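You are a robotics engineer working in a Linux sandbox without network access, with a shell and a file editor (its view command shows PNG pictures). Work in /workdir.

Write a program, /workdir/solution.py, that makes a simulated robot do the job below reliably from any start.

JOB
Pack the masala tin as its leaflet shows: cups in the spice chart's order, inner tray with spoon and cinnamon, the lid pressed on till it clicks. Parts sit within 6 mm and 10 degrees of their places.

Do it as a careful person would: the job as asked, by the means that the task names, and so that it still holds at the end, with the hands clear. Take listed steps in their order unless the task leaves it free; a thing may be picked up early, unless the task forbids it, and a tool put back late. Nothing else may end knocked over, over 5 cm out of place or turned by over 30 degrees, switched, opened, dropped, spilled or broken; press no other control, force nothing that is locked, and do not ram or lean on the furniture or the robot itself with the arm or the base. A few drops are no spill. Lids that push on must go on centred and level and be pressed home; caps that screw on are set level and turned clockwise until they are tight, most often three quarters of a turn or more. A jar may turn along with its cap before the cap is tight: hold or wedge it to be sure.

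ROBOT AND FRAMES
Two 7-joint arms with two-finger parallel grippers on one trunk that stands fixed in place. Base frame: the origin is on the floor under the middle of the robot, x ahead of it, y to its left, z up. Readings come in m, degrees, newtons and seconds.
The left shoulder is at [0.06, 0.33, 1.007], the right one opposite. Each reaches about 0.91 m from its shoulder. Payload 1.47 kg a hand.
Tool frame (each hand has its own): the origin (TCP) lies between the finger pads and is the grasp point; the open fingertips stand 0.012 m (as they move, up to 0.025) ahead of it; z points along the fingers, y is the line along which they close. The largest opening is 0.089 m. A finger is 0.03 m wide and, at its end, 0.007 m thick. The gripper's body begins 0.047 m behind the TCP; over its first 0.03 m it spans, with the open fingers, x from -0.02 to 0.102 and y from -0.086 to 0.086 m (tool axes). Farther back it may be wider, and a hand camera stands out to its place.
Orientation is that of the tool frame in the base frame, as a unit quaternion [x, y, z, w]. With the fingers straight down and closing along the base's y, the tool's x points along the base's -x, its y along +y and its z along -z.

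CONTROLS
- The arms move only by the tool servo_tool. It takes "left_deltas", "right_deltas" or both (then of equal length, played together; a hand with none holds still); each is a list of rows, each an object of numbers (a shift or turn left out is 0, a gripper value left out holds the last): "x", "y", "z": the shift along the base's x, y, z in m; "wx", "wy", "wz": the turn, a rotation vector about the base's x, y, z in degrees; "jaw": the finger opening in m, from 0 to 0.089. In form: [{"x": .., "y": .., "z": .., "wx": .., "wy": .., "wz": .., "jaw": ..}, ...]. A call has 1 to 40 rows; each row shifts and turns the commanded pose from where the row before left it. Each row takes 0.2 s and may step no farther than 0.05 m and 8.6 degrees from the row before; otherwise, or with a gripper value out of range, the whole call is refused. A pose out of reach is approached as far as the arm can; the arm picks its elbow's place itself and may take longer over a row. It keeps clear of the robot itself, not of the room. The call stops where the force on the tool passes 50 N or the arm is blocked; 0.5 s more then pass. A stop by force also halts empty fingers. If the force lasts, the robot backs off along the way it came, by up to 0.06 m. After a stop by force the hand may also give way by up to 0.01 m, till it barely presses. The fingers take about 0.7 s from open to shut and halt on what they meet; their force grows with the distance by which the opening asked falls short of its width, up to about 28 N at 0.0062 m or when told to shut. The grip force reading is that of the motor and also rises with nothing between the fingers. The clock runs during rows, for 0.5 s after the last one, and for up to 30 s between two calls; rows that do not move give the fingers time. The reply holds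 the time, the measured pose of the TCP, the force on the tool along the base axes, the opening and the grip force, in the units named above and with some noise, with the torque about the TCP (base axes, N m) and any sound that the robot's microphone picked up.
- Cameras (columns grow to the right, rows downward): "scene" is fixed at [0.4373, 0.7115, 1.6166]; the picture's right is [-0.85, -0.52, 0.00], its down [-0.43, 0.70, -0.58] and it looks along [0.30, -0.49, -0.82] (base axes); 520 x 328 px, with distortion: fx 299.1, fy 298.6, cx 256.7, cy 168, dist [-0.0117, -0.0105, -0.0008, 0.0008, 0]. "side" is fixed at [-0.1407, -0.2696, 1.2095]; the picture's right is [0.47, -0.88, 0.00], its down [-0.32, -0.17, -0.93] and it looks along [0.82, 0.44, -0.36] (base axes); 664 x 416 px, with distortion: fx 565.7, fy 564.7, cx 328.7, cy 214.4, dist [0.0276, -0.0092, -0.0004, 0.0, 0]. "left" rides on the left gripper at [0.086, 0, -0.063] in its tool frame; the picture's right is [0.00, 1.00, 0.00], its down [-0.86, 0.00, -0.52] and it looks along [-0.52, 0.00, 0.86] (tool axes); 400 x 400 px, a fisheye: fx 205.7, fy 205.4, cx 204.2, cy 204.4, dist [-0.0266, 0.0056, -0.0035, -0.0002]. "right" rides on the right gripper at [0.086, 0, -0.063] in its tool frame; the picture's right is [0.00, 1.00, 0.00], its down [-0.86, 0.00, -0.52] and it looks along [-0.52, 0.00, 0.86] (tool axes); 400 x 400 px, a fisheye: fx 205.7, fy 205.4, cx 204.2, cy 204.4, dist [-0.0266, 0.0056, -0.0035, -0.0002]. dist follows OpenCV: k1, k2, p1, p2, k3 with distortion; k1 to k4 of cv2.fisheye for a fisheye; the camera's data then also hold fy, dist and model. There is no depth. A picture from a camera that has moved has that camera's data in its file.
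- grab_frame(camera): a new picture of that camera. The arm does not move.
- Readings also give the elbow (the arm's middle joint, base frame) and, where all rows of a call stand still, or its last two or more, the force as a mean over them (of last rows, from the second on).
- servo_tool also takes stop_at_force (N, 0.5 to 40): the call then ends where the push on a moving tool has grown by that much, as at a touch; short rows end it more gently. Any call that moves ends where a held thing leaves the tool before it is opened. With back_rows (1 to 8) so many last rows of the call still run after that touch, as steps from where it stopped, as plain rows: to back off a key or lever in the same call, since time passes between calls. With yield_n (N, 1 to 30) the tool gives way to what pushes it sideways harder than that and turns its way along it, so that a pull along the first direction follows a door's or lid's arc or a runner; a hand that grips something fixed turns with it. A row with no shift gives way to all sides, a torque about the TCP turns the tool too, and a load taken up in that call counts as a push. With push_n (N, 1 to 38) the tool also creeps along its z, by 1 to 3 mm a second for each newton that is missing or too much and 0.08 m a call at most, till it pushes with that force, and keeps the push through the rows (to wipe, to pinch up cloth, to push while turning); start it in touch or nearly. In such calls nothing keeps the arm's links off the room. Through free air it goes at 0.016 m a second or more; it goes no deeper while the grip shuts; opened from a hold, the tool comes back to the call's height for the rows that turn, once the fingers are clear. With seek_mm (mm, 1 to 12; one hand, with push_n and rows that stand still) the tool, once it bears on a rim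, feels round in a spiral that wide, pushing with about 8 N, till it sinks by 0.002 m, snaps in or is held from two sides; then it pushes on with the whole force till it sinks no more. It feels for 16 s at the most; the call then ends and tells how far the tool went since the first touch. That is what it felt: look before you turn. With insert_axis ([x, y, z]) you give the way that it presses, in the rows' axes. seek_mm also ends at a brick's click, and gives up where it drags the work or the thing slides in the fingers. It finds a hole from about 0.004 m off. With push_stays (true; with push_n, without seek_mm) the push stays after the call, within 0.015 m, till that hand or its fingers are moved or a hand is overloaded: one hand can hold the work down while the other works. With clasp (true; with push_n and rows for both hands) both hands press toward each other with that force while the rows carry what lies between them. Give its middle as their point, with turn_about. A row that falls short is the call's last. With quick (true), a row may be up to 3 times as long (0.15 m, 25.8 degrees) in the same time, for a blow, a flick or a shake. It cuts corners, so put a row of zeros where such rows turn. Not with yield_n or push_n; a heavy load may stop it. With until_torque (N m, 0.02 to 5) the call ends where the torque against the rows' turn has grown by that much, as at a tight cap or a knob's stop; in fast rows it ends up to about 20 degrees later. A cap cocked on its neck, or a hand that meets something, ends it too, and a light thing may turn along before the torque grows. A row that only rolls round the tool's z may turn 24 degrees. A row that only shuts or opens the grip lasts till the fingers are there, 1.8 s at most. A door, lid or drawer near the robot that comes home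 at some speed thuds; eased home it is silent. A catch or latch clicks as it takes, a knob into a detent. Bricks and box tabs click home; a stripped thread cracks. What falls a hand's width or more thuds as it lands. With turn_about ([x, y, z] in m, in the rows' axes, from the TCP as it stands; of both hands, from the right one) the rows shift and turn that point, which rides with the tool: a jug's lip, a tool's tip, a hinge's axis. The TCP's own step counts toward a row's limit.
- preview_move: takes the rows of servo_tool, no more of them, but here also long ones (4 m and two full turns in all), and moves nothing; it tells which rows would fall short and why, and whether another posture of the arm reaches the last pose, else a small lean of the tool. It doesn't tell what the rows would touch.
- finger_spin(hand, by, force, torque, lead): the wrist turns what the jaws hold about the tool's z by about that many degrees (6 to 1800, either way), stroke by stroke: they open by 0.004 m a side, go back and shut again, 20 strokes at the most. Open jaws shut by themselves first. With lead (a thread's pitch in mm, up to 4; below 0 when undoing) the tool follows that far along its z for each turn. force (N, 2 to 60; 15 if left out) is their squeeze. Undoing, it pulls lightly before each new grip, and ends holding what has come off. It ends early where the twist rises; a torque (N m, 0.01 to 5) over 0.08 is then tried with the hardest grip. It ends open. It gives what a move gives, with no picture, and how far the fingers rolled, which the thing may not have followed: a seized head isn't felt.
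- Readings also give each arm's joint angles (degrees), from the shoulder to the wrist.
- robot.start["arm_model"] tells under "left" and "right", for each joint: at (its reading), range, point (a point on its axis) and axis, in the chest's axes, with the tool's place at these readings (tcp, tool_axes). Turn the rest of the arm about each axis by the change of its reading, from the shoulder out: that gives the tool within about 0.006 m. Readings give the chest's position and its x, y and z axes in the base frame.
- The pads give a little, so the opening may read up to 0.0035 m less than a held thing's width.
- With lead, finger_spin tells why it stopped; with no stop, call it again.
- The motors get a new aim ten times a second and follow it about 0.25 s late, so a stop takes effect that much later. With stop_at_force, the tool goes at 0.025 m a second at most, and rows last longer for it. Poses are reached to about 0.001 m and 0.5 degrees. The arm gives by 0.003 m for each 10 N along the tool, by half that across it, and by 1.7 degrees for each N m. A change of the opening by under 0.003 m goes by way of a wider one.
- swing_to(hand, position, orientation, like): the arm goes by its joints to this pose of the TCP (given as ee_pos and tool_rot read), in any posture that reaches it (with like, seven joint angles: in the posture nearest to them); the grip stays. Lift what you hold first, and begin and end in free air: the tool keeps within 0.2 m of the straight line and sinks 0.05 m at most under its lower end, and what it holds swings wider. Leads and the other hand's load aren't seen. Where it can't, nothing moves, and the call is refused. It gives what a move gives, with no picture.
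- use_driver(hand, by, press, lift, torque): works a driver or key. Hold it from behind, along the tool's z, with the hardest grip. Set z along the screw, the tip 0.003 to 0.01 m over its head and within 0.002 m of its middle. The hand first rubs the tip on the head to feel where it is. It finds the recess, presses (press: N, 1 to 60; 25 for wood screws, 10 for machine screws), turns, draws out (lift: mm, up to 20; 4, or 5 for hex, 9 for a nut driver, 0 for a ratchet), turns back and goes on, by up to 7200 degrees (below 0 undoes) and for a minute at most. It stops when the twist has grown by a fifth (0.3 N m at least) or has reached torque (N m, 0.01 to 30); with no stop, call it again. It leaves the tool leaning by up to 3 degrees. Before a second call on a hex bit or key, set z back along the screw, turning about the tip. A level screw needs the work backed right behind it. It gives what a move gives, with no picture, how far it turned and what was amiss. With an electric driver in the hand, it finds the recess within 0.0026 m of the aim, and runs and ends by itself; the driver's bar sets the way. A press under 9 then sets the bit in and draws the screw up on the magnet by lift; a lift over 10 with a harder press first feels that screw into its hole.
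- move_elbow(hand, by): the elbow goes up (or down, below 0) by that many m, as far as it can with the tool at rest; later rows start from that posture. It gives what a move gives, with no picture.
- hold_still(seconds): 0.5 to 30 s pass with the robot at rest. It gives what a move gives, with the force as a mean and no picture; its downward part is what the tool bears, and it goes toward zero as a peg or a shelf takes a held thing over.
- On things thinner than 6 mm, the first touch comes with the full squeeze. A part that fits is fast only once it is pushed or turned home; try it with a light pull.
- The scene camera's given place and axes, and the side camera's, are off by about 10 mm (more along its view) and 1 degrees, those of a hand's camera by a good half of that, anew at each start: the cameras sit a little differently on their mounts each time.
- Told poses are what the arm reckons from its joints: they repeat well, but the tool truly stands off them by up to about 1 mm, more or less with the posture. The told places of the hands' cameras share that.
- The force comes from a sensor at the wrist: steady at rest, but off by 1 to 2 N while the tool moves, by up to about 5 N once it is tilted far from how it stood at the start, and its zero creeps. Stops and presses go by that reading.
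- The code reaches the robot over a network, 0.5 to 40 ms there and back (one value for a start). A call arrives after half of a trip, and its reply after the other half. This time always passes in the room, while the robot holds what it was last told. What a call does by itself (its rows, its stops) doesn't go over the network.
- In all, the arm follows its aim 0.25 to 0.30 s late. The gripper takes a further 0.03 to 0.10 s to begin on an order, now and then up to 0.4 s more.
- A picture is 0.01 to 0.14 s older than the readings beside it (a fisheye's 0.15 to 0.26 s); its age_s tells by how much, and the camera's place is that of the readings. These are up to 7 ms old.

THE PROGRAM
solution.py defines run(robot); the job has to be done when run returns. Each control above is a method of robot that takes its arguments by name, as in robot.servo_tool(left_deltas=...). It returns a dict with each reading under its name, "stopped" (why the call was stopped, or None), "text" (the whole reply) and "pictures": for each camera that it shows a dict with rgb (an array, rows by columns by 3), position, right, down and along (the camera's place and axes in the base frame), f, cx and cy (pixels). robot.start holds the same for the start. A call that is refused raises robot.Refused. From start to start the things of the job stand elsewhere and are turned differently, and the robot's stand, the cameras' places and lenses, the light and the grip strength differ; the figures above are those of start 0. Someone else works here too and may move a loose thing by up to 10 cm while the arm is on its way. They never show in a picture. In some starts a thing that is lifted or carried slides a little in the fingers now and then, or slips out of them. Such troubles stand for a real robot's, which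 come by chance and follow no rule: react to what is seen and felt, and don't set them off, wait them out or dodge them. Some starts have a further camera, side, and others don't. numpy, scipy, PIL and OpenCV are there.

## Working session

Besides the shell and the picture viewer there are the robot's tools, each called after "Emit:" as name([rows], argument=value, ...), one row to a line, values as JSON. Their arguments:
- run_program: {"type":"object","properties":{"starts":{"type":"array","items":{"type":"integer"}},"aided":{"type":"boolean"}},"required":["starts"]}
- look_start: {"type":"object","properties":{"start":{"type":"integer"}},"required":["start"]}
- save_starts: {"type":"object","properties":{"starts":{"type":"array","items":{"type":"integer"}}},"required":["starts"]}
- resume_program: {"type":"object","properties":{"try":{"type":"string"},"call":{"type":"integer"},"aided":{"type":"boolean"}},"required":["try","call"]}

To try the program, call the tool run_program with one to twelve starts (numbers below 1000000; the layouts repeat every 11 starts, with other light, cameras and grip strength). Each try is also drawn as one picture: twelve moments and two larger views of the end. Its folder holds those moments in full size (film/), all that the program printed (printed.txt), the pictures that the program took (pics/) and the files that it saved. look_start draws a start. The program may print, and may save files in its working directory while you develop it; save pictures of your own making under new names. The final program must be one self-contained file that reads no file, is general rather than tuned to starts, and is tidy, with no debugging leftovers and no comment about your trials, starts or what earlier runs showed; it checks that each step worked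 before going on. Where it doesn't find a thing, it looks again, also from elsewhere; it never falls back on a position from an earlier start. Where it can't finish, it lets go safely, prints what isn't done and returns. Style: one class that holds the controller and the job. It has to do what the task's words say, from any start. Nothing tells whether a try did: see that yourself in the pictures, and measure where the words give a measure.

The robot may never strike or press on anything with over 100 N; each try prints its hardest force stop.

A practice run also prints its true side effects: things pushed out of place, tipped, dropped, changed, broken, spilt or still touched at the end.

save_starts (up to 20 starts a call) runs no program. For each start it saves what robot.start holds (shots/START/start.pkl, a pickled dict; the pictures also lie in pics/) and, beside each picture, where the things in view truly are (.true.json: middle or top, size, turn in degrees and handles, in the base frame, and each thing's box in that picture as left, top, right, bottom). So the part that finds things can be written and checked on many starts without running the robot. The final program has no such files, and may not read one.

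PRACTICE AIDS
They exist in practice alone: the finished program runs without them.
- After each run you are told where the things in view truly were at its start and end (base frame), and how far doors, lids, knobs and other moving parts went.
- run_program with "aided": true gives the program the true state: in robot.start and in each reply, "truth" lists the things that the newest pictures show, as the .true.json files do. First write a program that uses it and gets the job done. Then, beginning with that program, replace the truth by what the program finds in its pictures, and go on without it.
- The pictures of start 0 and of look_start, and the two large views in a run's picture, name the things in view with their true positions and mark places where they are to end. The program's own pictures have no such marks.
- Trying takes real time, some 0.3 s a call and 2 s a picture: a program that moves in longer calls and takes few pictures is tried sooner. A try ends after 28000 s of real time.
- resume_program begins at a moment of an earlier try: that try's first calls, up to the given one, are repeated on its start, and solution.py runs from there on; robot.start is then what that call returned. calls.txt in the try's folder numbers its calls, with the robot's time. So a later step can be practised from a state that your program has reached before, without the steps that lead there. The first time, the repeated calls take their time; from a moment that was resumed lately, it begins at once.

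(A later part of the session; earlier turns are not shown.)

```bash
cd /workdir && cmp solution.py good_051.py && echo same && wc -l core.py job.py solution.py && ls runs | tail -8 && diff <(cat core.py job.py) good_051.py | wc -l
```

```text
same
   713 core.py
   653 job.py
  1292 solution.py
  2658 total
051_start111
051_start112
052_start0
052_start4
052_start8
053_start0
053_start4
053_start8
140
```

```bash
cd /workdir && sed -n 1,420p core.py
```

```text
"""Packs the masala tin as its leaflet shows, by sight of the two hand cameras and by touch.

The left hand puts every part in; the right hand brings it the parts that it cannot reach.
Lengths are in metres, angles in degrees, places in the base frame.
"""
import functools
import itertools
from types import SimpleNamespace

import cv2
import numpy as np
from scipy.ndimage import gaussian_filter1d
from scipy.optimize import least_squares, minimize
from scipy.spatial.transform import Rotation

# ---------------------------------------------------------------- the room and the robot

TABLE = 0.74
TABLE_X, TABLE_Y = (0.50, 0.88), (-0.48, 0.76)  # the table's top in front of the leaflet and the chart
WALLS_Y = (-0.50, 0.79)
LEAFLET_LEAN = 0.52
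SHOULDERS = {'left': np.array([0.06, 0.33, 1.007]), 'right': np.array([0.06, -0.33, 1.007])}
PARKS = {'left': np.array([0.56, 0.40, 0.94]), 'right': np.array([0.55, -0.33, 0.95])}
ELBOW_UP = [0, -10, 0, 125, 0, 55, 0]
CAMERA = np.array([0.086, 0.0, -0.063])
WRIST_BEHIND, WRIST_BULK = 0.247, 0.1
LEVEL = np.eye(3)
OPEN = 0.089
HALF_PAD = 0.015
PACKING_TILTS = range(0, 31, 2)
# Where the cameras look over the table from: hand, the camera's place, the tool's yaw.
STANDS = [('left', (0.67, 0.52, 1.03), 10), ('left', (0.64, 0.40, 0.98), 80), ('left', (0.67, 0.28, 1.03), 0),
          ('left', (0.67, 0.04, 1.03), -20), ('left', (0.65, 0.10, 0.98), -80),
          ('right', (0.65, -0.26, 0.98), -70), ('right', (0.68, -0.28, 1.03), 0),
          ('right', (0.68, -0.08, 1.03), 20), ('right', (0.64, -0.05, 0.98), 80)]

# ---------------------------------------------------------------- the tin and its parts

TIN_FLOOR, CUP_RIMS, TIN_RIM = TABLE + 0.004, TABLE + 0.040, TABLE + 0.062
TIN_INSIDE = 0.0876
CARRY, OVER_ALL = TIN_RIM + 0.014, TIN_RIM + 0.065
# The spice chart: each cup's bearing from the tin's middle, counted from straight ahead; the salt stands in the middle.
CHART = {'turmeric': 0, 'mustard': 60, 'chilli': 120, 'cardamom': 180, 'clove': -120, 'coriander': -60}
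CHART_RADIUS = 0.0575
FRAMES = {'spoon': 0.042, 'cinnamon': -0.042}
CUPS = ('chilli', 'mustard', 'turmeric', 'salt', 'coriander', 'clove', 'cardamom')
STEPS = CUPS + ('tray', 'cinnamon', 'spoon', 'lid')
TOPPLED, SUNK = 'toppled cup', 'cup lying in the tin'
# radius, height: its bulk; seat: the level of its foot when packed; ring: height and radius of the edge it is seen by;
# width, opening: the fingers' gap on it and on the way to it; hold: the height of their tips over its foot;
# repeat: the turn that leaves it alike.
PARTS = {name: SimpleNamespace(radius=0.0277, height=0.036, seat=TIN_FLOOR, ring=(0.0355, 0.0269),
                               width=0.0545, opening=0.075, hold=0.026, repeat=None) for name in CUPS}
PARTS.update(
    tin=SimpleNamespace(radius=0.091, height=0.062, seat=TABLE, ring=(0.0615, 0.0884)),
    tray=SimpleNamespace(radius=0.086, height=0.019, seat=CUP_RIMS, ring=(0.0115, 0.085),
                         width=0.017, opening=0.036, hold=0.006, repeat=180),
    cinnamon=SimpleNamespace(radius=0.039, height=0.012, seat=CUP_RIMS + 0.003, ring=None,
                             width=0.023, opening=0.045, hold=0.002, repeat=180),
    spoon=SimpleNamespace(radius=0.039, height=0.011, seat=CUP_RIMS + 0.003, ring=None,
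                          width=0.012, opening=0.036, hold=0.002, repeat=360),
    lid=SimpleNamespace(radius=0.094, height=0.038, seat=TABLE + 0.052, ring=(0.013, 0.0941),
                        width=0.029, opening=0.05, hold=0.022, repeat=None))
PARTS[TOPPLED] = SimpleNamespace(radius=0.033, height=0.055, seat=TABLE, ring=None,
                                 width=0.0545, opening=0.08, hold=0.013, repeat=180)
PARTS[SUNK] = SimpleNamespace(radius=0.033, height=0.054, seat=TIN_FLOOR, ring=None,
                              width=0.0545, opening=0.072, hold=0.018, repeat=180)
# Width, opening and hold for what may also be gripped by its ends.
BY_ENDS = {'spoon': (0.076, OPEN, 0.001), TOPPLED: (0.036, 0.062, 0.018), SUNK: (0.036, 0.054, 0.037)}
# Colours are logarithms relative to the table's wood: brightness, red - green, green - blue; for spices also grain.
SPICES = {'chilli': (-0.35, 0.56, -0.08, 0.05), 'mustard': (-0.65, -0.20, -0.19, 0.07),
          'turmeric': (0.40, 0.04, 0.68, 0.05), 'salt': (0.80, -0.24, -0.17, 0.05),
          'coriander': (0.0, -0.11, 0.13, 0.18), 'clove': (-0.35, 0.05, -0.05, 0.09),
          'cardamom': (0.0, -0.47, 0.34, 0.15)}
SPICE_SPREAD = (0.3, 0.07, 0.08, 0.08)
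MIRRORED_WOOD = (-0.4, 0.1, 0.17)
# For the long parts: mixes of the channels in which each stands out, its own colour, and its outline's height.
STICKS = {
    'cinnamon': SimpleNamespace(mixes=[(-0.1, 2.0, -0.75)], colour=(-0.13, 0.15, 0.08), level=0.005),
    'spoon': SimpleNamespace(mixes=[(0.03, -0.6, 1.0), (0.4, -0.1, 1.0)], colour=(0.38, -0.03, 0.17), level=0.008)}
STICK_SPREAD = (0.35, 0.07, 0.1)
# Kinds of round edges: the channel and the derivative that show it, their gain, and how far outside the ring it lies.
EDGES = {'rim': ('bright', 2, -180, 0.0), 'disc': ('bright', 1, -35, 0.0),
         'salt': ('grey', 1, -35, 0.0012), 'spice': ('blue', 1, 20, -0.0011)}


# ---------------------------------------------------------------- geometry

def heading(degrees):
    angle = np.radians(degrees)
    return np.stack([np.cos(angle), np.sin(angle)], -1)


def bearing(vector):
    return float(np.degrees(np.arctan2(vector[1], vector[0])))


def wrapped(degrees, repeat=360):
    return (degrees + repeat / 2) % repeat - repeat / 2


def turned(points, degrees):
    cos, sin = heading(degrees)
    return np.asarray(points) @ np.array([[cos, sin], [-sin, cos]])


def length(vectors):
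    return np.linalg.norm(vectors, axis=-1)


def at_height(xy, z):
    xy = np.asarray(xy, float)
    return np.concatenate([xy, np.broadcast_to(z, xy.shape[:-1])[..., None]], -1)


def square(half, step):
    side = np.arange(-np.ceil(half / step), np.ceil(half / step) + 1) * step
    return np.dstack(np.meshgrid(side, side, indexing='ij'))


def on_table(xy, margin=0.0):
    x, y = xy[..., 0], xy[..., 1]
    return (x > TABLE_X[0] + margin) & (x < TABLE_X[1] - margin) & (y > TABLE_Y[0] + margin) & (y < TABLE_Y[1] - margin)


def leaning(turns):
    """The axes of what is turned from level by so much about x and y."""
    return Rotation.from_rotvec(at_height(turns, 0.0), degrees=True).as_matrix()


def tool_axes(yaw, tilt, roll=0):
    """Fingers down, the camera's side toward yaw, and the fingers leaning that way by tilt and to the right by roll."""
    return Rotation.from_euler('ZYX', [yaw, -tilt, 180 - roll], degrees=True).as_matrix()


def finger_length(gap):
    """How far the fingertips stand ahead of the TCP at this opening."""
    return np.sqrt(0.055 ** 2 - (gap / 2 - 0.009) ** 2) - 0.0304


def corner_drop(tilt):
    """How far the lower corner of a leaning fingertip lies under its middle."""
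    return HALF_PAD * np.sin(np.radians(abs(tilt)))


def lower_corners(gap):
    """The point, in tool axes, between those corners of the fingertips that are lowest when the tool leans."""
    return [-HALF_PAD, 0, finger_length(gap)]


def gripper_boxes(gap):
    """The extents, in tool axes, of the gripper's body and of each finger's pad, rib and links."""
    tip, inner = finger_length(gap), gap / 2
    boxes = [((-0.021, 0.021), (-0.06, 0.06), (-0.077, -0.047))]
    for side in (1, -1):
        boxes += [((-HALF_PAD, HALF_PAD), (side * inner, side * (inner + 0.007)), (tip - 0.045, tip)),
                  ((-0.008, 0.008), (side * inner, side * (inner + 0.014)), (tip - 0.045, tip - 0.008)),
                  ((-0.014, 0.014), (side * inner, side * (inner + 0.041)), (-0.06, tip - 0.045))]
    return boxes


@functools.lru_cache
def gripper_points(gap):
    """Points all over the gripper, its camera and the wrist, in tool axes."""
    boxes = gripper_boxes(gap) + [((0.02, 0.102), (-0.04, 0.04), (-0.077, -0.047)),
                                  ((-0.04, 0.04), (-0.04, 0.04), (-0.16, -0.09))]
    return np.array([point for box in boxes for point in itertools.product(*(np.linspace(*span, 5) for span in box))])


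def ahead(hand, point):
    """The yaw at which a hand points from its shoulder to this place."""
    return bearing(point[:2] - SHOULDERS[hand][:2])


def in_reach(hand, tcp, tool, spare=0.0):
    """Whether the arm gets its wrist to where this pose needs it, with so much to spare."""
    wrist = tcp - WRIST_BEHIND * tool[:, 2] - SHOULDERS[hand]
    along = wrist @ tool[:, 2]
    return np.hypot(along, np.sqrt(wrist @ wrist - along ** 2) - 0.076) < 0.634 - spare


def make_hold(name, twist, tilt, roll=0):
    """A way to hold a part: the tool's yaw against the part's, its tilt and roll, and the part's foot in tool axes."""
    part, by_ends = PARTS[name], name in BY_ENDS and 45 < abs(twist) < 135
    width, opening, height = BY_ENDS[name] if by_ends else (part.width, part.opening, part.hold)
    drop = 0.0 if name in CUPS else corner_drop(tilt) + opening / 2 * np.sin(np.radians(roll))
    tip = [-0.005 * (name == 'spoon') * np.cos(np.radians(twist)), 0, height + drop]
    return SimpleNamespace(name=name, twist=twist, tilt=tilt, roll=roll, by_ends=by_ends, width=width, opening=opening,
                           offset=[0, 0, finger_length(width)] - tip @ tool_axes(0, tilt, roll))


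def pose_for(hold, xy, base, yaw, lean=LEVEL):
    """The tool's pose, at this yaw, that has the held part's foot at this place."""
    tool = lean @ tool_axes(yaw, hold.tilt, hold.roll)
    return at_height(xy, base) - tool @ hold.offset, tool


def can_work(hand, hold, xy, base, yaw, lean=LEVEL, spare=0.0):
    """Whether a hand can lift a part from this place, clear of the walls, the leaflet and the parked hand."""
    tcp, tool = pose_for(hold, xy, base, yaw, lean)
    lifts = [0.0, LEVEL[2] * (CARRY - base)] + ([] if lean is LEVEL else [lean[:, 2] * (OVER_ALL - base)])
    if abs(yaw) > 110 or not all(in_reach(hand, tcp + lift, tool, spare) for lift in lifts):
        return False
    x, y, z = (tcp + gripper_points(hold.opening) @ tool.T).T
    y = np.r_[y, tcp[1] - WRIST_BEHIND * tool[1, 2] + np.array([-WRIST_BULK, WRIST_BULK])]
    own_side = tcp[1] > -0.17 if hand == 'left' else tcp[1] < 0.17
    return (own_side and y.min() > WALLS_Y[0] + 0.005 and y.max() < WALLS_Y[1] - 0.005
            and np.all(x < TABLE_X[1] + LEAFLET_LEAN * (z - TABLE)))


# ---------------------------------------------------------------- pictures

def camera_pose(view, mount):
    """The camera's true place and axes, given the error of its mount (shift and turn in its own axes)."""
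    return view.told_place + view.told_axes @ mount[:3], view.told_axes @ Rotation.from_rotvec(mount[3:]).as_matrix()


def project(view, points):
    seen = (points - view.place) @ view.axes
    radius = np.hypot(seen[..., 0], seen[..., 1]) + 1e-12
    angle = np.arctan2(radius, seen[..., 2])
    bent = angle * np.polyval(view.lens, angle ** 2)
    return (seen[..., :2] * (bent / radius)[..., None] * view.focal + view.centre).astype(np.float32)


def rays(view, pixels):
    """The directions of pixels in the camera's axes."""
    flat = (pixels - view.centre) / view.focal
    angle = bent = length(flat) + 1e-12
    for _ in range(6):
        angle = bent / np.polyval(view.lens, angle ** 2)
    return np.concatenate([flat * (np.sin(angle) / bent)[..., None], np.cos(angle)[..., None]], -1)


def read(image, pixels):
    return cv2.remap(image, pixels[..., 0], pixels[..., 1], cv2.INTER_LINEAR)


def is_free(view, pixels):
    return read(view.free, pixels) > 0.99


def hide(view, points):
    """Marks the part of the picture that a body with these corners covers."""
    hull = cv2.convexHull(project(view, points.reshape(-1, 3)).round().astype(np.int32))
    cv2.fillConvexPoly(view.free, hull, 0.0)
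    cv2.polylines(view.free, [hull], True, 0.0, 6)


def make_view(picture, hand, tcp, tool, gap, mount):
    """A hand camera's picture with its geometry, the pixels free of the gripper, and colours relative to the wood."""
    left, _, right = np.linalg.svd(np.column_stack([picture['right'], picture['down'], picture['along']]))
    view = SimpleNamespace(hand=hand, told_place=np.array(picture['position']), told_axes=left @ right,
                           focal=np.array([picture['f'], picture['fy']]), lens=np.r_[picture['dist'][::-1], 1.0],
                           centre=np.array([picture['cx'], picture['cy']]))
    view.place, view.axes = camera_pose(view, mount)
    rgb = np.asarray(picture['rgb'], np.float32)
    pixels = np.dstack(np.meshgrid(np.arange(rgb.shape[1]), np.arange(rgb.shape[0]))).astype(np.float32)
    view.free = (length(pixels - view.centre) < 1.02 * view.focal[0]).astype(np.float32)
    for box in gripper_boxes(gap):
        hide(view, tcp + np.array(list(itertools.product(*box))) @ tool.T)
    view.bright = np.log(rgb @ np.float32([0.2, 0.4, 0.4]) + 12)
    red, green, blue = np.moveaxis(np.log(cv2.GaussianBlur(rgb, (0, 0), 0.7) + 8), -1, 0)
    view.blue = np.sqrt(rgb[..., 2] / 16)
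    view.colour = np.dstack([green, red - green, green - blue])
    way, colour = rays(view, pixels[::4, ::4]) @ view.axes.T, view.colour[::4, ::4]
    ground = view.place + way * (TABLE - view.place[2]) / np.minimum(way[..., 2:], -1e-3)
    table = (view.free[::4, ::4] > 0) & on_table(ground)
    wood = table & (colour[..., 1] > 0.12) & (colour[..., 2] > 0.08)
    view.colour -= np.median(colour[wood if wood.sum() > 50 else view.free[::4, ::4] > 0], axis=0)
    view.grey = view.colour @ np.float32([0.2, -2.3, -1.3])
    return view


def pixel_size(view, point):
    return length(point - view.place) / view.focal[0]


def slant(view, xy, z):
    """The tangent of the angle between the line of sight to a point and the vertical."""
    return length(xy - view.place[:2]) / (view.place[2] - z)


def top_view(view, z, coarseness):
    """A grid on the level z over the part of the table that the camera sees steeply, its step and its pixels."""
    height = view.place[2] - z
    step = coarseness * height / view.focal[0]
    x, y = (np.arange(max(low - 0.05, middle - 1.5 * height), min(high + 0.08, middle + 1.5 * height), step)
            for (low, high), middle in zip((TABLE_X, TABLE_Y), view.place))
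    grid = np.dstack(np.meshgrid(x, y, indexing='ij'))
    return grid, step, project(view, at_height(grid, z))


def correlate(image, kernel):
    return cv2.filter2D(image.astype(np.float32), -1, kernel.astype(np.float32), borderType=cv2.BORDER_CONSTANT)


def peaks(score, least, apart, most):
    """Indices of the highest local maxima."""
    score, size = score.astype(np.float32), 2 * int(apart) + 1
    found = np.argwhere((score >= cv2.dilate(score, np.ones((size, size), np.uint8))) & (score > least))
    return sorted(map(tuple, found), key=lambda index: -score[index])[:most]


def patch(view, xy, z, inner, outer):
    """The colours of the visible part of an annulus."""
    offsets = square(outer, outer / 10)
    pixels = project(view, at_height(xy + offsets, z))
    return read(view.colour, pixels)[(length(offsets) >= inner) & (length(offsets) <= outer) & is_free(view, pixels)]


def ring_candidates(view, z, radius, slack, most):
    """Middles round which thin bright lines run in a circle of about this radius."""
    grid, step, pixels = top_view(view, z, 1.0)
    smooth = cv2.GaussianBlur(read(view.bright, pixels), (0, 0), 1.1)
    xx, xy, yy = (cv2.Sobel(smooth, cv2.CV_32F, across, 2 - across, ksize=3) / 4 for across in (0, 1, 2))
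    skew = np.hypot(xx - yy, 2 * xy) + 1e-9
    vote = is_free(view, pixels) * np.clip((skew - xx - yy) / 0.04, 0, 1) / skew
    offsets = square(radius + 3 * (slack + step), step)
    band = np.exp(-0.5 * ((length(offsets) - radius) / max(slack, step)) ** 2)
    twice = 2 * np.arctan2(offsets[..., 1], offsets[..., 0])
    votes = correlate(vote * (yy - xx), band * np.cos(twice)) - correlate(vote * 2 * xy, band * np.sin(twice))
    score = votes * step / (5 * np.pi * radius) * on_table(grid)
    return [grid[index] for index in peaks(score, 0.15, 0.5 * radius / step, most)]


def fit_ring(view, xy, z, radius, reach, stretch, kind='rim'):
    """The edge of this kind within reach of a level circle; its radius may be off by stretch."""
    channel, order, gain, outset = EDGES[kind]
    normals = heading(np.arange(0, 360, 4))
    modes = np.column_stack([normals, np.ones(len(normals))])
    step = pixel_size(view, at_height(xy, z)) / 3
    circle, rows = np.r_[xy, radius + outset], np.arange(len(normals))
    for shift, grow in ((reach, stretch), (4 * step, min(stretch, 3 * step))):
        middle = int((1.42 * shift + grow) / step) + 14
        across = np.arange(-middle, middle + 1) * step
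        pixels = project(view, at_height(circle[:2] + normals[:, None] * (circle[2] + across)[None, :, None], z))
        free = is_free(view, pixels)
        response = gain * gaussian_filter1d(read(getattr(view, channel), pixels), 3.0, axis=1, order=order) * free
        tries = np.stack(np.meshgrid(*(np.linspace(-span, span, 2 * int(np.clip(span / step / 2, 3, 12)) + 1)
                                       for span in (shift, shift, grow))), -1).reshape(-1, 3)
        columns = np.rint(tries @ modes.T / step).astype(int) + middle
        scores = np.tanh(response)[rows, columns].mean(1)
        best = scores.argmax()
        origin, circle = circle, circle + tries[best]
    window = response[rows[:, None], columns[best][:, None] + np.arange(-4, 5)]
    top = window[:, 1:-1].argmax(1) + 1
    before, peak, after = (window[rows, top + k] for k in (-1, 0, 1))
    good = (peak > 0.3) & (peak >= before) & (peak >= after)
    fraction = np.clip(0.5 * (before - after) / np.minimum(before - 2 * peak + after, -1e-9), -1, 1)
    outward = (columns[best] - middle + top - 4 + fraction) * step
    unknowns = 3 if stretch else 2
    for _ in range(4):
        miss = outward - modes @ (circle - origin)
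        root = np.sqrt(good * np.tanh(np.abs(peak)) / (1 + (miss / (1.5 * step)) ** 2))
        circle[:unknowns] += np.linalg.lstsq(modes[:, :unknowns] * root[:, None], miss * root, rcond=0.05)[0]
    good &= np.abs(outward - modes @ (circle - origin)) < 2.5 * step
    edge = project(view, at_height(origin[:2] + normals * (origin[2] + outward)[:, None], z))[good]
    seen = free[rows, columns[best]].mean()
    return SimpleNamespace(xy=circle[:2], radius=circle[2] - outset, score=scores[best] / max(seen, 0.2),
                           seen=seen, edge=edge)


def spice_in(view, xy, rim):
    """The spice that a cup holds, or None if its colour is like none of them."""
    colours = patch(view, xy, rim - 0.009, 0.0, 0.013)
    if len(colours) < 100:
        return None
    looks = np.r_[np.median(colours, axis=0), colours[:, 0].std()]
    misfit = {name: length((looks - usual) / SPICE_SPREAD) for name, usual in SPICES.items()}
    name = min(misfit, key=misfit.get)
    return name if misfit[name] < 4.5 else None


def sighting(view, name, base, fit, yaw=0.0, lean=LEVEL):
    """A thing as one picture shows it; its rank is higher for a clear, whole and steep sight."""
    return SimpleNamespace(name=name, xy=fit.xy, base=base, yaw=yaw, lean=lean, upright=True, lost=False, fit=fit,
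                           view=view, rank=fit.score * np.sqrt(fit.seen) - 0.15 * slant(view, fit.xy, base))


def fit_cup(view, name, xy, base, reach):
    """A cup's top. Among steel a spice's own border is clearer than the rim, and on the wood the salt's may be."""
    height, radius = PARTS[name].ring
    fit = fit_ring(view, xy, base + height, radius, reach, 0.002, 'rim' if name == 'salt' or base == TABLE else 'spice')
    if name == 'salt' and base == TABLE and fit.score < 0.65:
        fit = fit_ring(view, xy, base + height, radius, reach, 0.002, 'salt')
    return fit


def see_cups(view, base, doubt=0.0, expected=()):
    """The cups on this level, sought also where they are expected. doubt is the share by which sizes may seem wrong."""
    height, radius = PARTS['salt'].ring
    rim, found = base + height, []
    places = [(xy, 0.003) for xy in ring_candidates(view, rim, radius, 0.001, 12)]
    for xy, reach in places + [(thing.xy, 0.006) for thing in expected]:
        name = spice_in(view, xy, rim)
        if name and slant(view, xy, rim) < 1.15:
            fit = fit_cup(view, name, xy, base, reach)
            least, slack = (0.45, 0.003) if (name, base) == ('salt', TIN_FLOOR) else (0.65, 0.002 + doubt * radius)
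            if fit.score > least and fit.seen > 0.55 and abs(fit.radius - radius) < slack:
                found.append(sighting(view, name, base, fit))
    return found


def see_toppled(view):
    """Cups that lie on their side on the table: grey patches, streaked along their axis and cut off at both ends."""
    z, found = TABLE + 0.048, []
    grid, step, pixels = top_view(view, z, 1.0)
    apart = length(square(0.034, step))
    core, inner, around = (mask / mask.sum() for mask in (apart < 0.014, apart < 0.021, np.abs(apart - 0.031) < 0.003))
    contrast = correlate(read(view.grey, pixels), inner - around) * (correlate(is_free(view, pixels), inner) > 0.99)
    by_x, by_y = np.gradient(cv2.GaussianBlur(read(view.bright, pixels), (0, 0), 0.001 / step))
    streaks = np.dstack([correlate(by_y ** 2 - by_x ** 2, core), correlate(-2 * by_x * by_y, core)])
    lines = np.dstack(np.meshgrid([-0.011, 0.011, -0.025, 0.025], np.linspace(-0.012, 0.012, 9)))
    for index in peaks(contrast * on_table(grid), 0.33, 0.03 / step, 6):
        xy, yaw = grid[index], bearing(streaks[index]) / 2
        grey = np.median(read(view.grey, project(view, at_height(xy + turned(lines, yaw), z))), axis=0)
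        fit = SimpleNamespace(xy=xy, score=np.min(grey[:2] - grey[2:]), seen=1.0)
        if fit.score > 0.28 and slant(view, xy, z) < 0.9:
            found.append(sighting(view, TOPPLED, TABLE, fit, yaw))
```

```bash
cd /workdir && sed -n 420,713p core.py
```

```text
            found.append(sighting(view, TOPPLED, TABLE, fit, yaw))
    return found


def follows_cup(view, slopes, poses):
    """How well a picture's slopes follow the ends and streaks of a cup in the tin, for places (mm), yaws, pitches."""
    radius, half, steps = 0.0265, 0.0175, np.linspace(-1, 1, 12)
    lines = [np.c_[np.full(12, end), radius * heading(90 + 80 * steps)] for end in (-half, half)]
    lines += [np.c_[0.8 * half * steps, [radius * heading(angle)] * 12] for angle in np.linspace(8, 172, 7)]
    pitch = heading(poses[:, 3])
    middles = np.c_[poses[:, :2] / 1000, TIN_FLOOR + np.abs(pitch) @ [radius, half]]
    axes = np.c_[heading(poses[:, 2]) * pitch[:, :1], pitch[:, 1]]
    across = np.cross(view.place - middles, axes)
    across /= length(across)[:, None]
    frames = np.stack([axes, across, np.cross(axes, across)], 1)
    pixels = project(view, middles[:, None, None] + np.array(lines) @ frames[:, None])
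    slope = read(slopes, pixels.reshape(len(poses), -1, 2)).reshape(pixels.shape) @ [1, 1j]
    angle = np.angle(slope * (np.gradient(pixels, axis=2) @ [1, -1j]))
    match = np.mean(-np.cos(2 * angle) * np.abs(slope) ** 2 / (np.abs(slope) ** 2 + 0.03 ** 2), -1)
    return (match[:, :2].min(1) + match[:, :2].mean(1) + match[:, 2:].mean(1)) / 3


def see_sunk(views, places):
    """A cup that lies or leans in the tin near one of these places, by its outline in all these views; or None."""
    slopes = [np.dstack(np.gradient(cv2.GaussianBlur(view.bright, (0, 0), 1.0))[::-1]) * view.free[..., None]
              for view in views]

    def unlikeness(poses):
        return -np.mean([follows_cup(*pair, np.atleast_2d(poses)) for pair in zip(views, slopes)], axis=0).squeeze()

    fits = []
    for pitch in (-35, 0, 35):
        poses = np.array([[*xy, yaw, pitch] for xy in 1000 * places for yaw in range(0, 180, 12)])
        fits += [minimize(unlikeness, start, method='Nelder-Mead', bounds=[(None, None)] * 3 + [(-55, 55)],
                          options={'initial_simplex': start + 3 * np.eye(5, 4, -1), 'xatol': 0.2, 'fatol': 1e-3})
                 for start in poses[np.argsort(unlikeness(poses))[:4]]]
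    best = min(fits, key=lambda fit: fit.fun)
    fit = SimpleNamespace(xy=best.x[:2] / 1000, pitch=best.x[3], score=-best.fun, seen=1.0)
    return sighting(views[0], SUNK, TIN_FLOOR, fit, best.x[2]) if fit.score > 0.42 else None


def shows_base(view, middle, yaw):
    """Whether the end of a toppled cup that faces this way is its base, which mirrors the wood, and not its mouth."""
    along, across = np.meshgrid(np.arange(0.013, 0.028, 0.0005), np.linspace(-0.012, 0.012, 13))
    lines = at_height(middle[:2] + turned(np.dstack([along, across]), yaw), middle[2])
    misfit = length((np.median(read(view.colour, project(view, lines)), axis=0) - MIRRORED_WOOD) / (0.4, 0.06, 0.08))
    return np.sum(misfit < 1.4) > 4


def see_discs(view, name, base, doubt=0.0, share=0.55):
    """The tin, the tray or the lid on this level, if at least this share of its edge is in sight."""
    height, radius = PARTS[name].ring
    slack, found = 0.0015 + doubt * radius, []
    for xy in ring_candidates(view, base + height, radius, 0.002, 3):
        fit = fit_ring(view, xy, base + height, radius, 0.006, slack, kind='rim' if name == 'tin' else 'disc')
        if (fit.score > 0.68 and fit.seen > share and slant(view, fit.xy, base + height) < 1.1
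                and abs(fit.radius - radius) < slack + 0.0005):
            found.append(sighting(view, name, base, fit))
    return found


def frames_yaw(view, xy, base, lean=LEVEL):
    """The direction of the tray's two frames, or None if they do not stand out."""
    along, across = np.linspace(-0.038, 0.038, 20), np.arange(-20, 21) * 0.0004
    lines = np.concatenate([np.dstack(np.meshgrid(along, offset + across, indexing='ij'))
                            for offset in (-0.0595, -0.025, 0.025, 0.0595)])
    blur = pixel_size(view, at_height(xy, base)) / 0.0004
    yaws, scores = np.arange(-90, 90, 0.5), []
    for yaw in yaws:
        pixels = project(view, at_height(xy, base) + at_height(turned(lines, yaw), 0.005) @ lean.T)
        bend = gaussian_filter1d(read(view.bright, pixels), blur, axis=1, order=2) * blur ** 2 * is_free(view, pixels)
        scores.append(np.mean(np.tanh(bend / 0.02).reshape(4, len(along), -1).mean(1)[:, 10:-10] ** 2))
    scores = gaussian_filter1d(scores, 2.0, mode='wrap')
    return yaws[scores.argmax()] if scores.max() > 3 * np.median(scores) else None


def see_packed_tray(view, middle):
    """The tray lying level in the tin with this middle, known by its edge, dark knob and frames; or None."""
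    height, radius = PARTS['tray'].ring
    fit = fit_ring(view, middle, CUP_RIMS + height, radius - 0.001, 0.003, 0.001, kind='disc')
    knob, around = (patch(view, fit.xy, CUP_RIMS + 0.017, *span)[:, 0] for span in ((0.0, 0.004), (0.016, 0.022)))
    if fit.score < 0.7 or len(knob) == 0 or len(around) == 0 or np.median(around) - np.median(knob) < 0.3:
        return None
    yaw = frames_yaw(view, fit.xy, CUP_RIMS)
    return None if yaw is None else sighting(view, 'tray', CUP_RIMS, fit, yaw)


def knob_sights(view, name):
    """The lines of sight to dark spots of the size of a disc's knob, scaled to a fall of one metre."""
    grid, step, pixels = top_view(view, TIN_RIM, 1.0)
    width = PARTS[name].width
    apart = length(square(1.2 * width, step)) / width
    knob, around = (mask / mask.sum() for mask in (apart < 0.4, np.abs(apart - 1.0) < 0.2))
    contrast = correlate(read(view.bright, pixels), around - knob) * (correlate(is_free(view, pixels), knob) > 0.99)
    return [(at_height(grid[index], TIN_RIM) - view.place) / (view.place[2] - TIN_RIM)
            for index in peaks(contrast * on_table(grid), 0.4, width / step, 5)]


def edge_steps(view, name, poses, width):
    """The contrast across a disc's edge and across its knob's, point by point, for poses of foot (mm) and lean.

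    The tray is paler than what is round it; the lid mirrors the room, so on it any change of colour counts.
    """
    part, normals = PARTS[name], at_height(heading(np.arange(0, 360, 6)), 0.0)
    outward = np.r_[normals, -normals[::4]]
    edges = np.r_[normals * part.ring[1] + [0, 0, part.ring[0]], normals[::4] * part.width / 2 + [0, 0, part.height]]
    points = np.r_[edges - width * outward, edges + width * outward] @ leaning(poses[:, 3:]).transpose(0, 2, 1)
    pixels = project(view, poses[:, None, :3] / 1000 + points)
    steel, other = np.split(np.where(is_free(view, pixels)[..., None], read(view.colour, pixels), np.nan), 2, axis=1)
    edge, knob = np.split((steel - other) / 0.3, [len(normals)], axis=1)
    return np.tanh(length(edge * (1, 3, 3)) if name == 'lid' else edge @ (1.2, -2.3, -1.3)), np.tanh(knob[..., 0])


def leaning_poses(view, name, sight, level):
    """Poses that a disc can have with its knob on this line of sight and near this level."""
    leans = square(44, 4).reshape(-1, 2)
    leans = leans[length(leans) < 46]
    knobs = view.place + np.outer(view.place[2] - level - np.arange(-0.015, 0.015, 0.003), sight)
    feet = knobs[:, None] - 0.7 * PARTS[name].height * leaning(leans)[:, :, 2]
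    return np.c_[1000 * feet.reshape(-1, 3), np.tile(leans, (len(knobs), 1))]


def fit_leaning(view, name, guesses):
    """The pose of a disc, near one of those guessed, at which its edges show best."""
    def unlikeness(poses, width):
        return -np.nan_to_num(np.hstack(edge_steps(view, name, np.atleast_2d(poses), width))).mean(1).squeeze()

    pose = guesses[unlikeness(guesses, 0.005).argmin()]
    for width in (0.004, 0.0015) if len(guesses) > 1 else (0.0015,):
        pose = minimize(unlikeness, pose, args=width, method='Nelder-Mead',
                        options={'initial_simplex': pose + 3 * np.eye(6, 5, -1), 'xatol': 0.1, 'fatol': 1e-3}).x
    edge, knob = edge_steps(view, name, pose[None], 0.0015)
    steps = np.c_[edge, knob]
    seen = np.isfinite(steps).mean()
    return SimpleNamespace(pose=pose, xy=pose[:2] / 1000, base=pose[2] / 1000, lean=leaning(pose[3:]), seen=seen,
                           score=np.nansum(steps) / steps.size / max(seen, 0.2), knob=np.nan_to_num(knob).mean())


def see_leaning(view, name, known):
    """Sightings of the tray or the lid lying askew, as it does on the tin's rim: a dark knob with an edge round it."""
    found, guesses = [], [known.fit.pose[None]] if known and known.lean is not LEVEL else []
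    for sight, level in itertools.product(knob_sights(view, name), TABLE + np.array([0.03, 0.06, 0.09])):
        guesses.append(leaning_poses(view, name, sight, level))
    for fit in (fit_leaning(view, name, poses) for poses in guesses):
        if fit.score > 0.63 and fit.seen > 0.7 and fit.knob > 0.3 and slant(view, fit.xy, fit.base) < 0.8:
            yaw = frames_yaw(view, fit.xy, fit.base, fit.lean) if name == 'tray' else 0.0
            if yaw is not None:
                found.append(sighting(view, name, fit.base, fit, yaw, fit.lean))
    return found


def stick_shape(name, local):
    """How far points lie inside the outline of the cinnamon or the spoon (bowl toward +x), and how they stand out."""
    along, across = local[..., 0], np.abs(local[..., 1])
    if name == 'cinnamon':
        depth = np.minimum(0.037 - np.abs(along), 0.0115 - across)
        return depth, np.clip(depth / 0.002 + 0.5, 0, 1) * (1 + 0.5 * np.exp(-(across / 0.002) ** 2))
    handle = np.minimum(0.0055 - across, 0.026 - np.abs(along + 0.012))
    depth = np.maximum(0.013 - np.hypot(along - 0.025, across), handle)
    return depth, np.clip(depth / 0.002 + 0.5, 0, 1)


def stick_candidates(view, name, z):
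    """Places and turns at which the top view is most like the part's outline."""
    grid, step, pixels = top_view(view, z, 2.0)
    mixed = cv2.GaussianBlur(view.colour @ np.float32(STICKS[name].mixes[0]), (0, 0), 0.8)
    image = read(mixed, pixels) * is_free(view, pixels)
    offsets = square(0.047, step)
    best, turn = np.zeros(image.shape), np.zeros(image.shape)
    for yaw in range(0, PARTS[name].repeat, 12):
        depth, shape = stick_shape(name, turned(offsets, -yaw))
        window = (depth > -0.008) / np.sum(depth > -0.008)
        shape = shape - np.sum(window * shape)
        spread = correlate(image ** 2, window) - correlate(image, window) ** 2
        score = correlate(image, window * shape) / np.sqrt((spread + 0.03 ** 2) * np.sum(window * shape ** 2))
        turn[score > best] = yaw
        best = np.maximum(best, score)
    return [(grid[index], turn[index]) for index in peaks(best * on_table(grid), 0.4, 0.02 / step, 3)]


def fit_stick(view, name, mix, xy, yaw, z):
    """The place and turn near these at which this mix of the picture's channels is most like the part's outline."""
    image = view.colour @ np.float32(mix)
    local = square(0.046, 0.0013)
    depth, shape = stick_shape(name, local)
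    local, shape, depth = local[depth > -0.007][None], shape[depth > -0.007], depth[depth > -0.007]

    def pixels(pose):
        return project(view, at_height(pose[:2] / 1000 + turned(local, pose[2]), z))

    def unlikeness(pose):
        where = pixels(pose)
        (own, shared), (_, spread) = np.cov(shape, read(image, where)[0], aweights=read(view.free, where)[0] + 1e-6)
        return -shared / np.sqrt(own * (spread + 0.02 ** 2) + 1e-12)

    start = np.r_[1000 * xy, yaw]
    best = minimize(unlikeness, start, method='Nelder-Mead',
                    options={'initial_simplex': start + 3 * np.eye(4, 3, -1), 'xatol': 0.1, 'fatol': 1e-3})
    free = is_free(view, pixels(best.x))[0]
    inside = read(view.colour, pixels(best.x))[0][free & (depth > 0.002)]
    misfit = length((np.median(inside, axis=0) - STICKS[name].colour) / STICK_SPREAD) if len(inside) else np.inf
    return SimpleNamespace(xy=best.x[:2] / 1000, yaw=wrapped(best.x[2], PARTS[name].repeat), score=-best.fun,
                           seen=free.mean(), misfit=misfit)


def shows_hollow(view, spoon):
    """Whether the spoon's bowl shows the bright rim that it has only when it lies the right way up."""
    bowl = spoon.xy + 0.025 * heading(spoon.yaw)
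    return fit_ring(view, bowl, spoon.base + 0.0105, 0.012, 0.002, 0.0003).score > 0.56


def shows_ribs(view, stick, z):
    """Whether two bright ribs run along a stick between dark lines, as they do on the cinnamon in any light."""
    along, across = np.linspace(-0.03, 0.03, 16), np.linspace(-0.016, 0.016, 35)
    lines = np.dstack(np.meshgrid(along, across, indexing='ij'))
    wave = np.exp(2j * np.pi * across / 0.0115) * np.hanning(len(across))
    patches = (read(view.bright, project(view, at_height(stick.xy + turned(lines, stick.yaw + turn), z)))
               for turn in range(-9, 10, 3))
    return any(abs((bright.mean(0) - bright.mean()) @ wave) > 0.33 * np.abs(wave).sum() * np.hypot(bright.std(), 0.05)
               for bright in patches)


def see_sticks(view, name, base, expected=()):
    """The cinnamon or the spoon on this level. Where it is expected or shows ribs, a fainter likeness will do."""
    z, found = base + STICKS[name].level, []
    places = [(xy, yaw, 0.74) for xy, yaw in stick_candidates(view, name, z)]
    for xy, yaw, least in places + [(thing.xy, thing.yaw, 0.58) for thing in expected]:
        fits = [fit_stick(view, name, mix, xy, yaw + flip, z)
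                for mix in STICKS[name].mixes for flip in range(0, PARTS[name].repeat, 180)]
        fit = max(fits, key=lambda fit: fit.score)
        if name == 'cinnamon' and shows_ribs(view, fit, z):
            least = 0.35
        if fit.score > least and fit.misfit < 3.5 and fit.seen > 0.75 and slant(view, fit.xy, z) < 1.15:
            found.append(sighting(view, name, base, fit, fit.yaw))
            found[-1].upright = name != 'spoon' or shows_hollow(view, found[-1])
    return found


def see(view, name, base, expected=()):
    """The best sighting of a thing on this level, or None."""
    if name in CUPS:
        found = [cup for cup in see_cups(view, base, expected=expected) if cup.name == name]
    elif name in STICKS:
        found = see_sticks(view, name, base, expected)
    else:
        found = see_discs(view, name, base)
    best = max(found, key=lambda thing: thing.rank, default=None)
    if best and name == 'tray':
        best.yaw = frames_yaw(view, best.xy, base)
    return best if best and best.yaw is not None else None


def see_tin(view, expected):
    """The middle of the tin, or None. Where it is expected, a short stretch of its rim will do."""
    height, radius = PARTS['tin'].ring
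    fit = fit_ring(view, expected, TABLE + height, radius, 0.006, 0.0)
    found = [tin.xy for tin in see_discs(view, 'tin', TABLE, share=0.3)] + [fit.xy] * int(fit.score > 0.6)
    return min(found, key=lambda xy: length(xy - expected) // 0.01, default=None)


def see_round_things(view, doubt=0.0):
    """The cups, tin, tray and lid on the table. Of two discs in one place the clearer one counts."""
    discs = []
    for disc in sorted((disc for name in ('tin', 'tray', 'lid') for disc in see_discs(view, name, TABLE, doubt)),
                       key=lambda disc: -disc.fit.score):
        if all(length(disc.xy - other.xy) > 0.12 for other in discs):
            discs.append(disc)
    return discs + see_cups(view, TABLE, doubt)


def fit_mounts(sightings):
    """The errors of the two cameras' mounts with which all views agree best on the edges of the round things."""
    sightings = [seen for seen in sightings if seen.name != 'salt']
    places = {name: np.median([seen.xy for seen in sightings if seen.name == name], axis=0)
              for name in sorted({seen.name for seen in sightings})}
    edges = [(seen, list(places).index(seen.name), rays(seen.view, seen.fit.edge))
             for seen in sightings if length(seen.xy - places[seen.name]) < 0.025]

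    def misses(unknowns):
        mounts, middles = dict(zip(SHOULDERS, unknowns[:12].reshape(2, 6))), unknowns[12:].reshape(-1, 2)
        errors = [unknowns[:12] / np.tile([0.003] * 3 + [0.005] * 3, 2)]
        for seen, index, directions in edges:
            height, radius = PARTS[seen.name].ring
            place, axes = camera_pose(seen.view, mounts[seen.view.hand])
            way = directions @ axes.T
            distance = (TABLE + height - place[2]) / way[:, 2]
            miss = length(place[:2] + way[:, :2] * distance[:, None] - middles[index]) - radius
            errors.append(miss / distance * seen.view.focal[0])
        return np.concatenate(errors)

    start = np.r_[np.zeros(12), np.ravel(list(places.values()))]
    for loss in ('soft_l1', 'cauchy'):
        start = least_squares(misses, start, loss=loss, f_scale=0.5, x_scale=0.001, max_nfev=40).x
    return dict(zip(SHOULDERS, start[:12].reshape(2, 6)))
```

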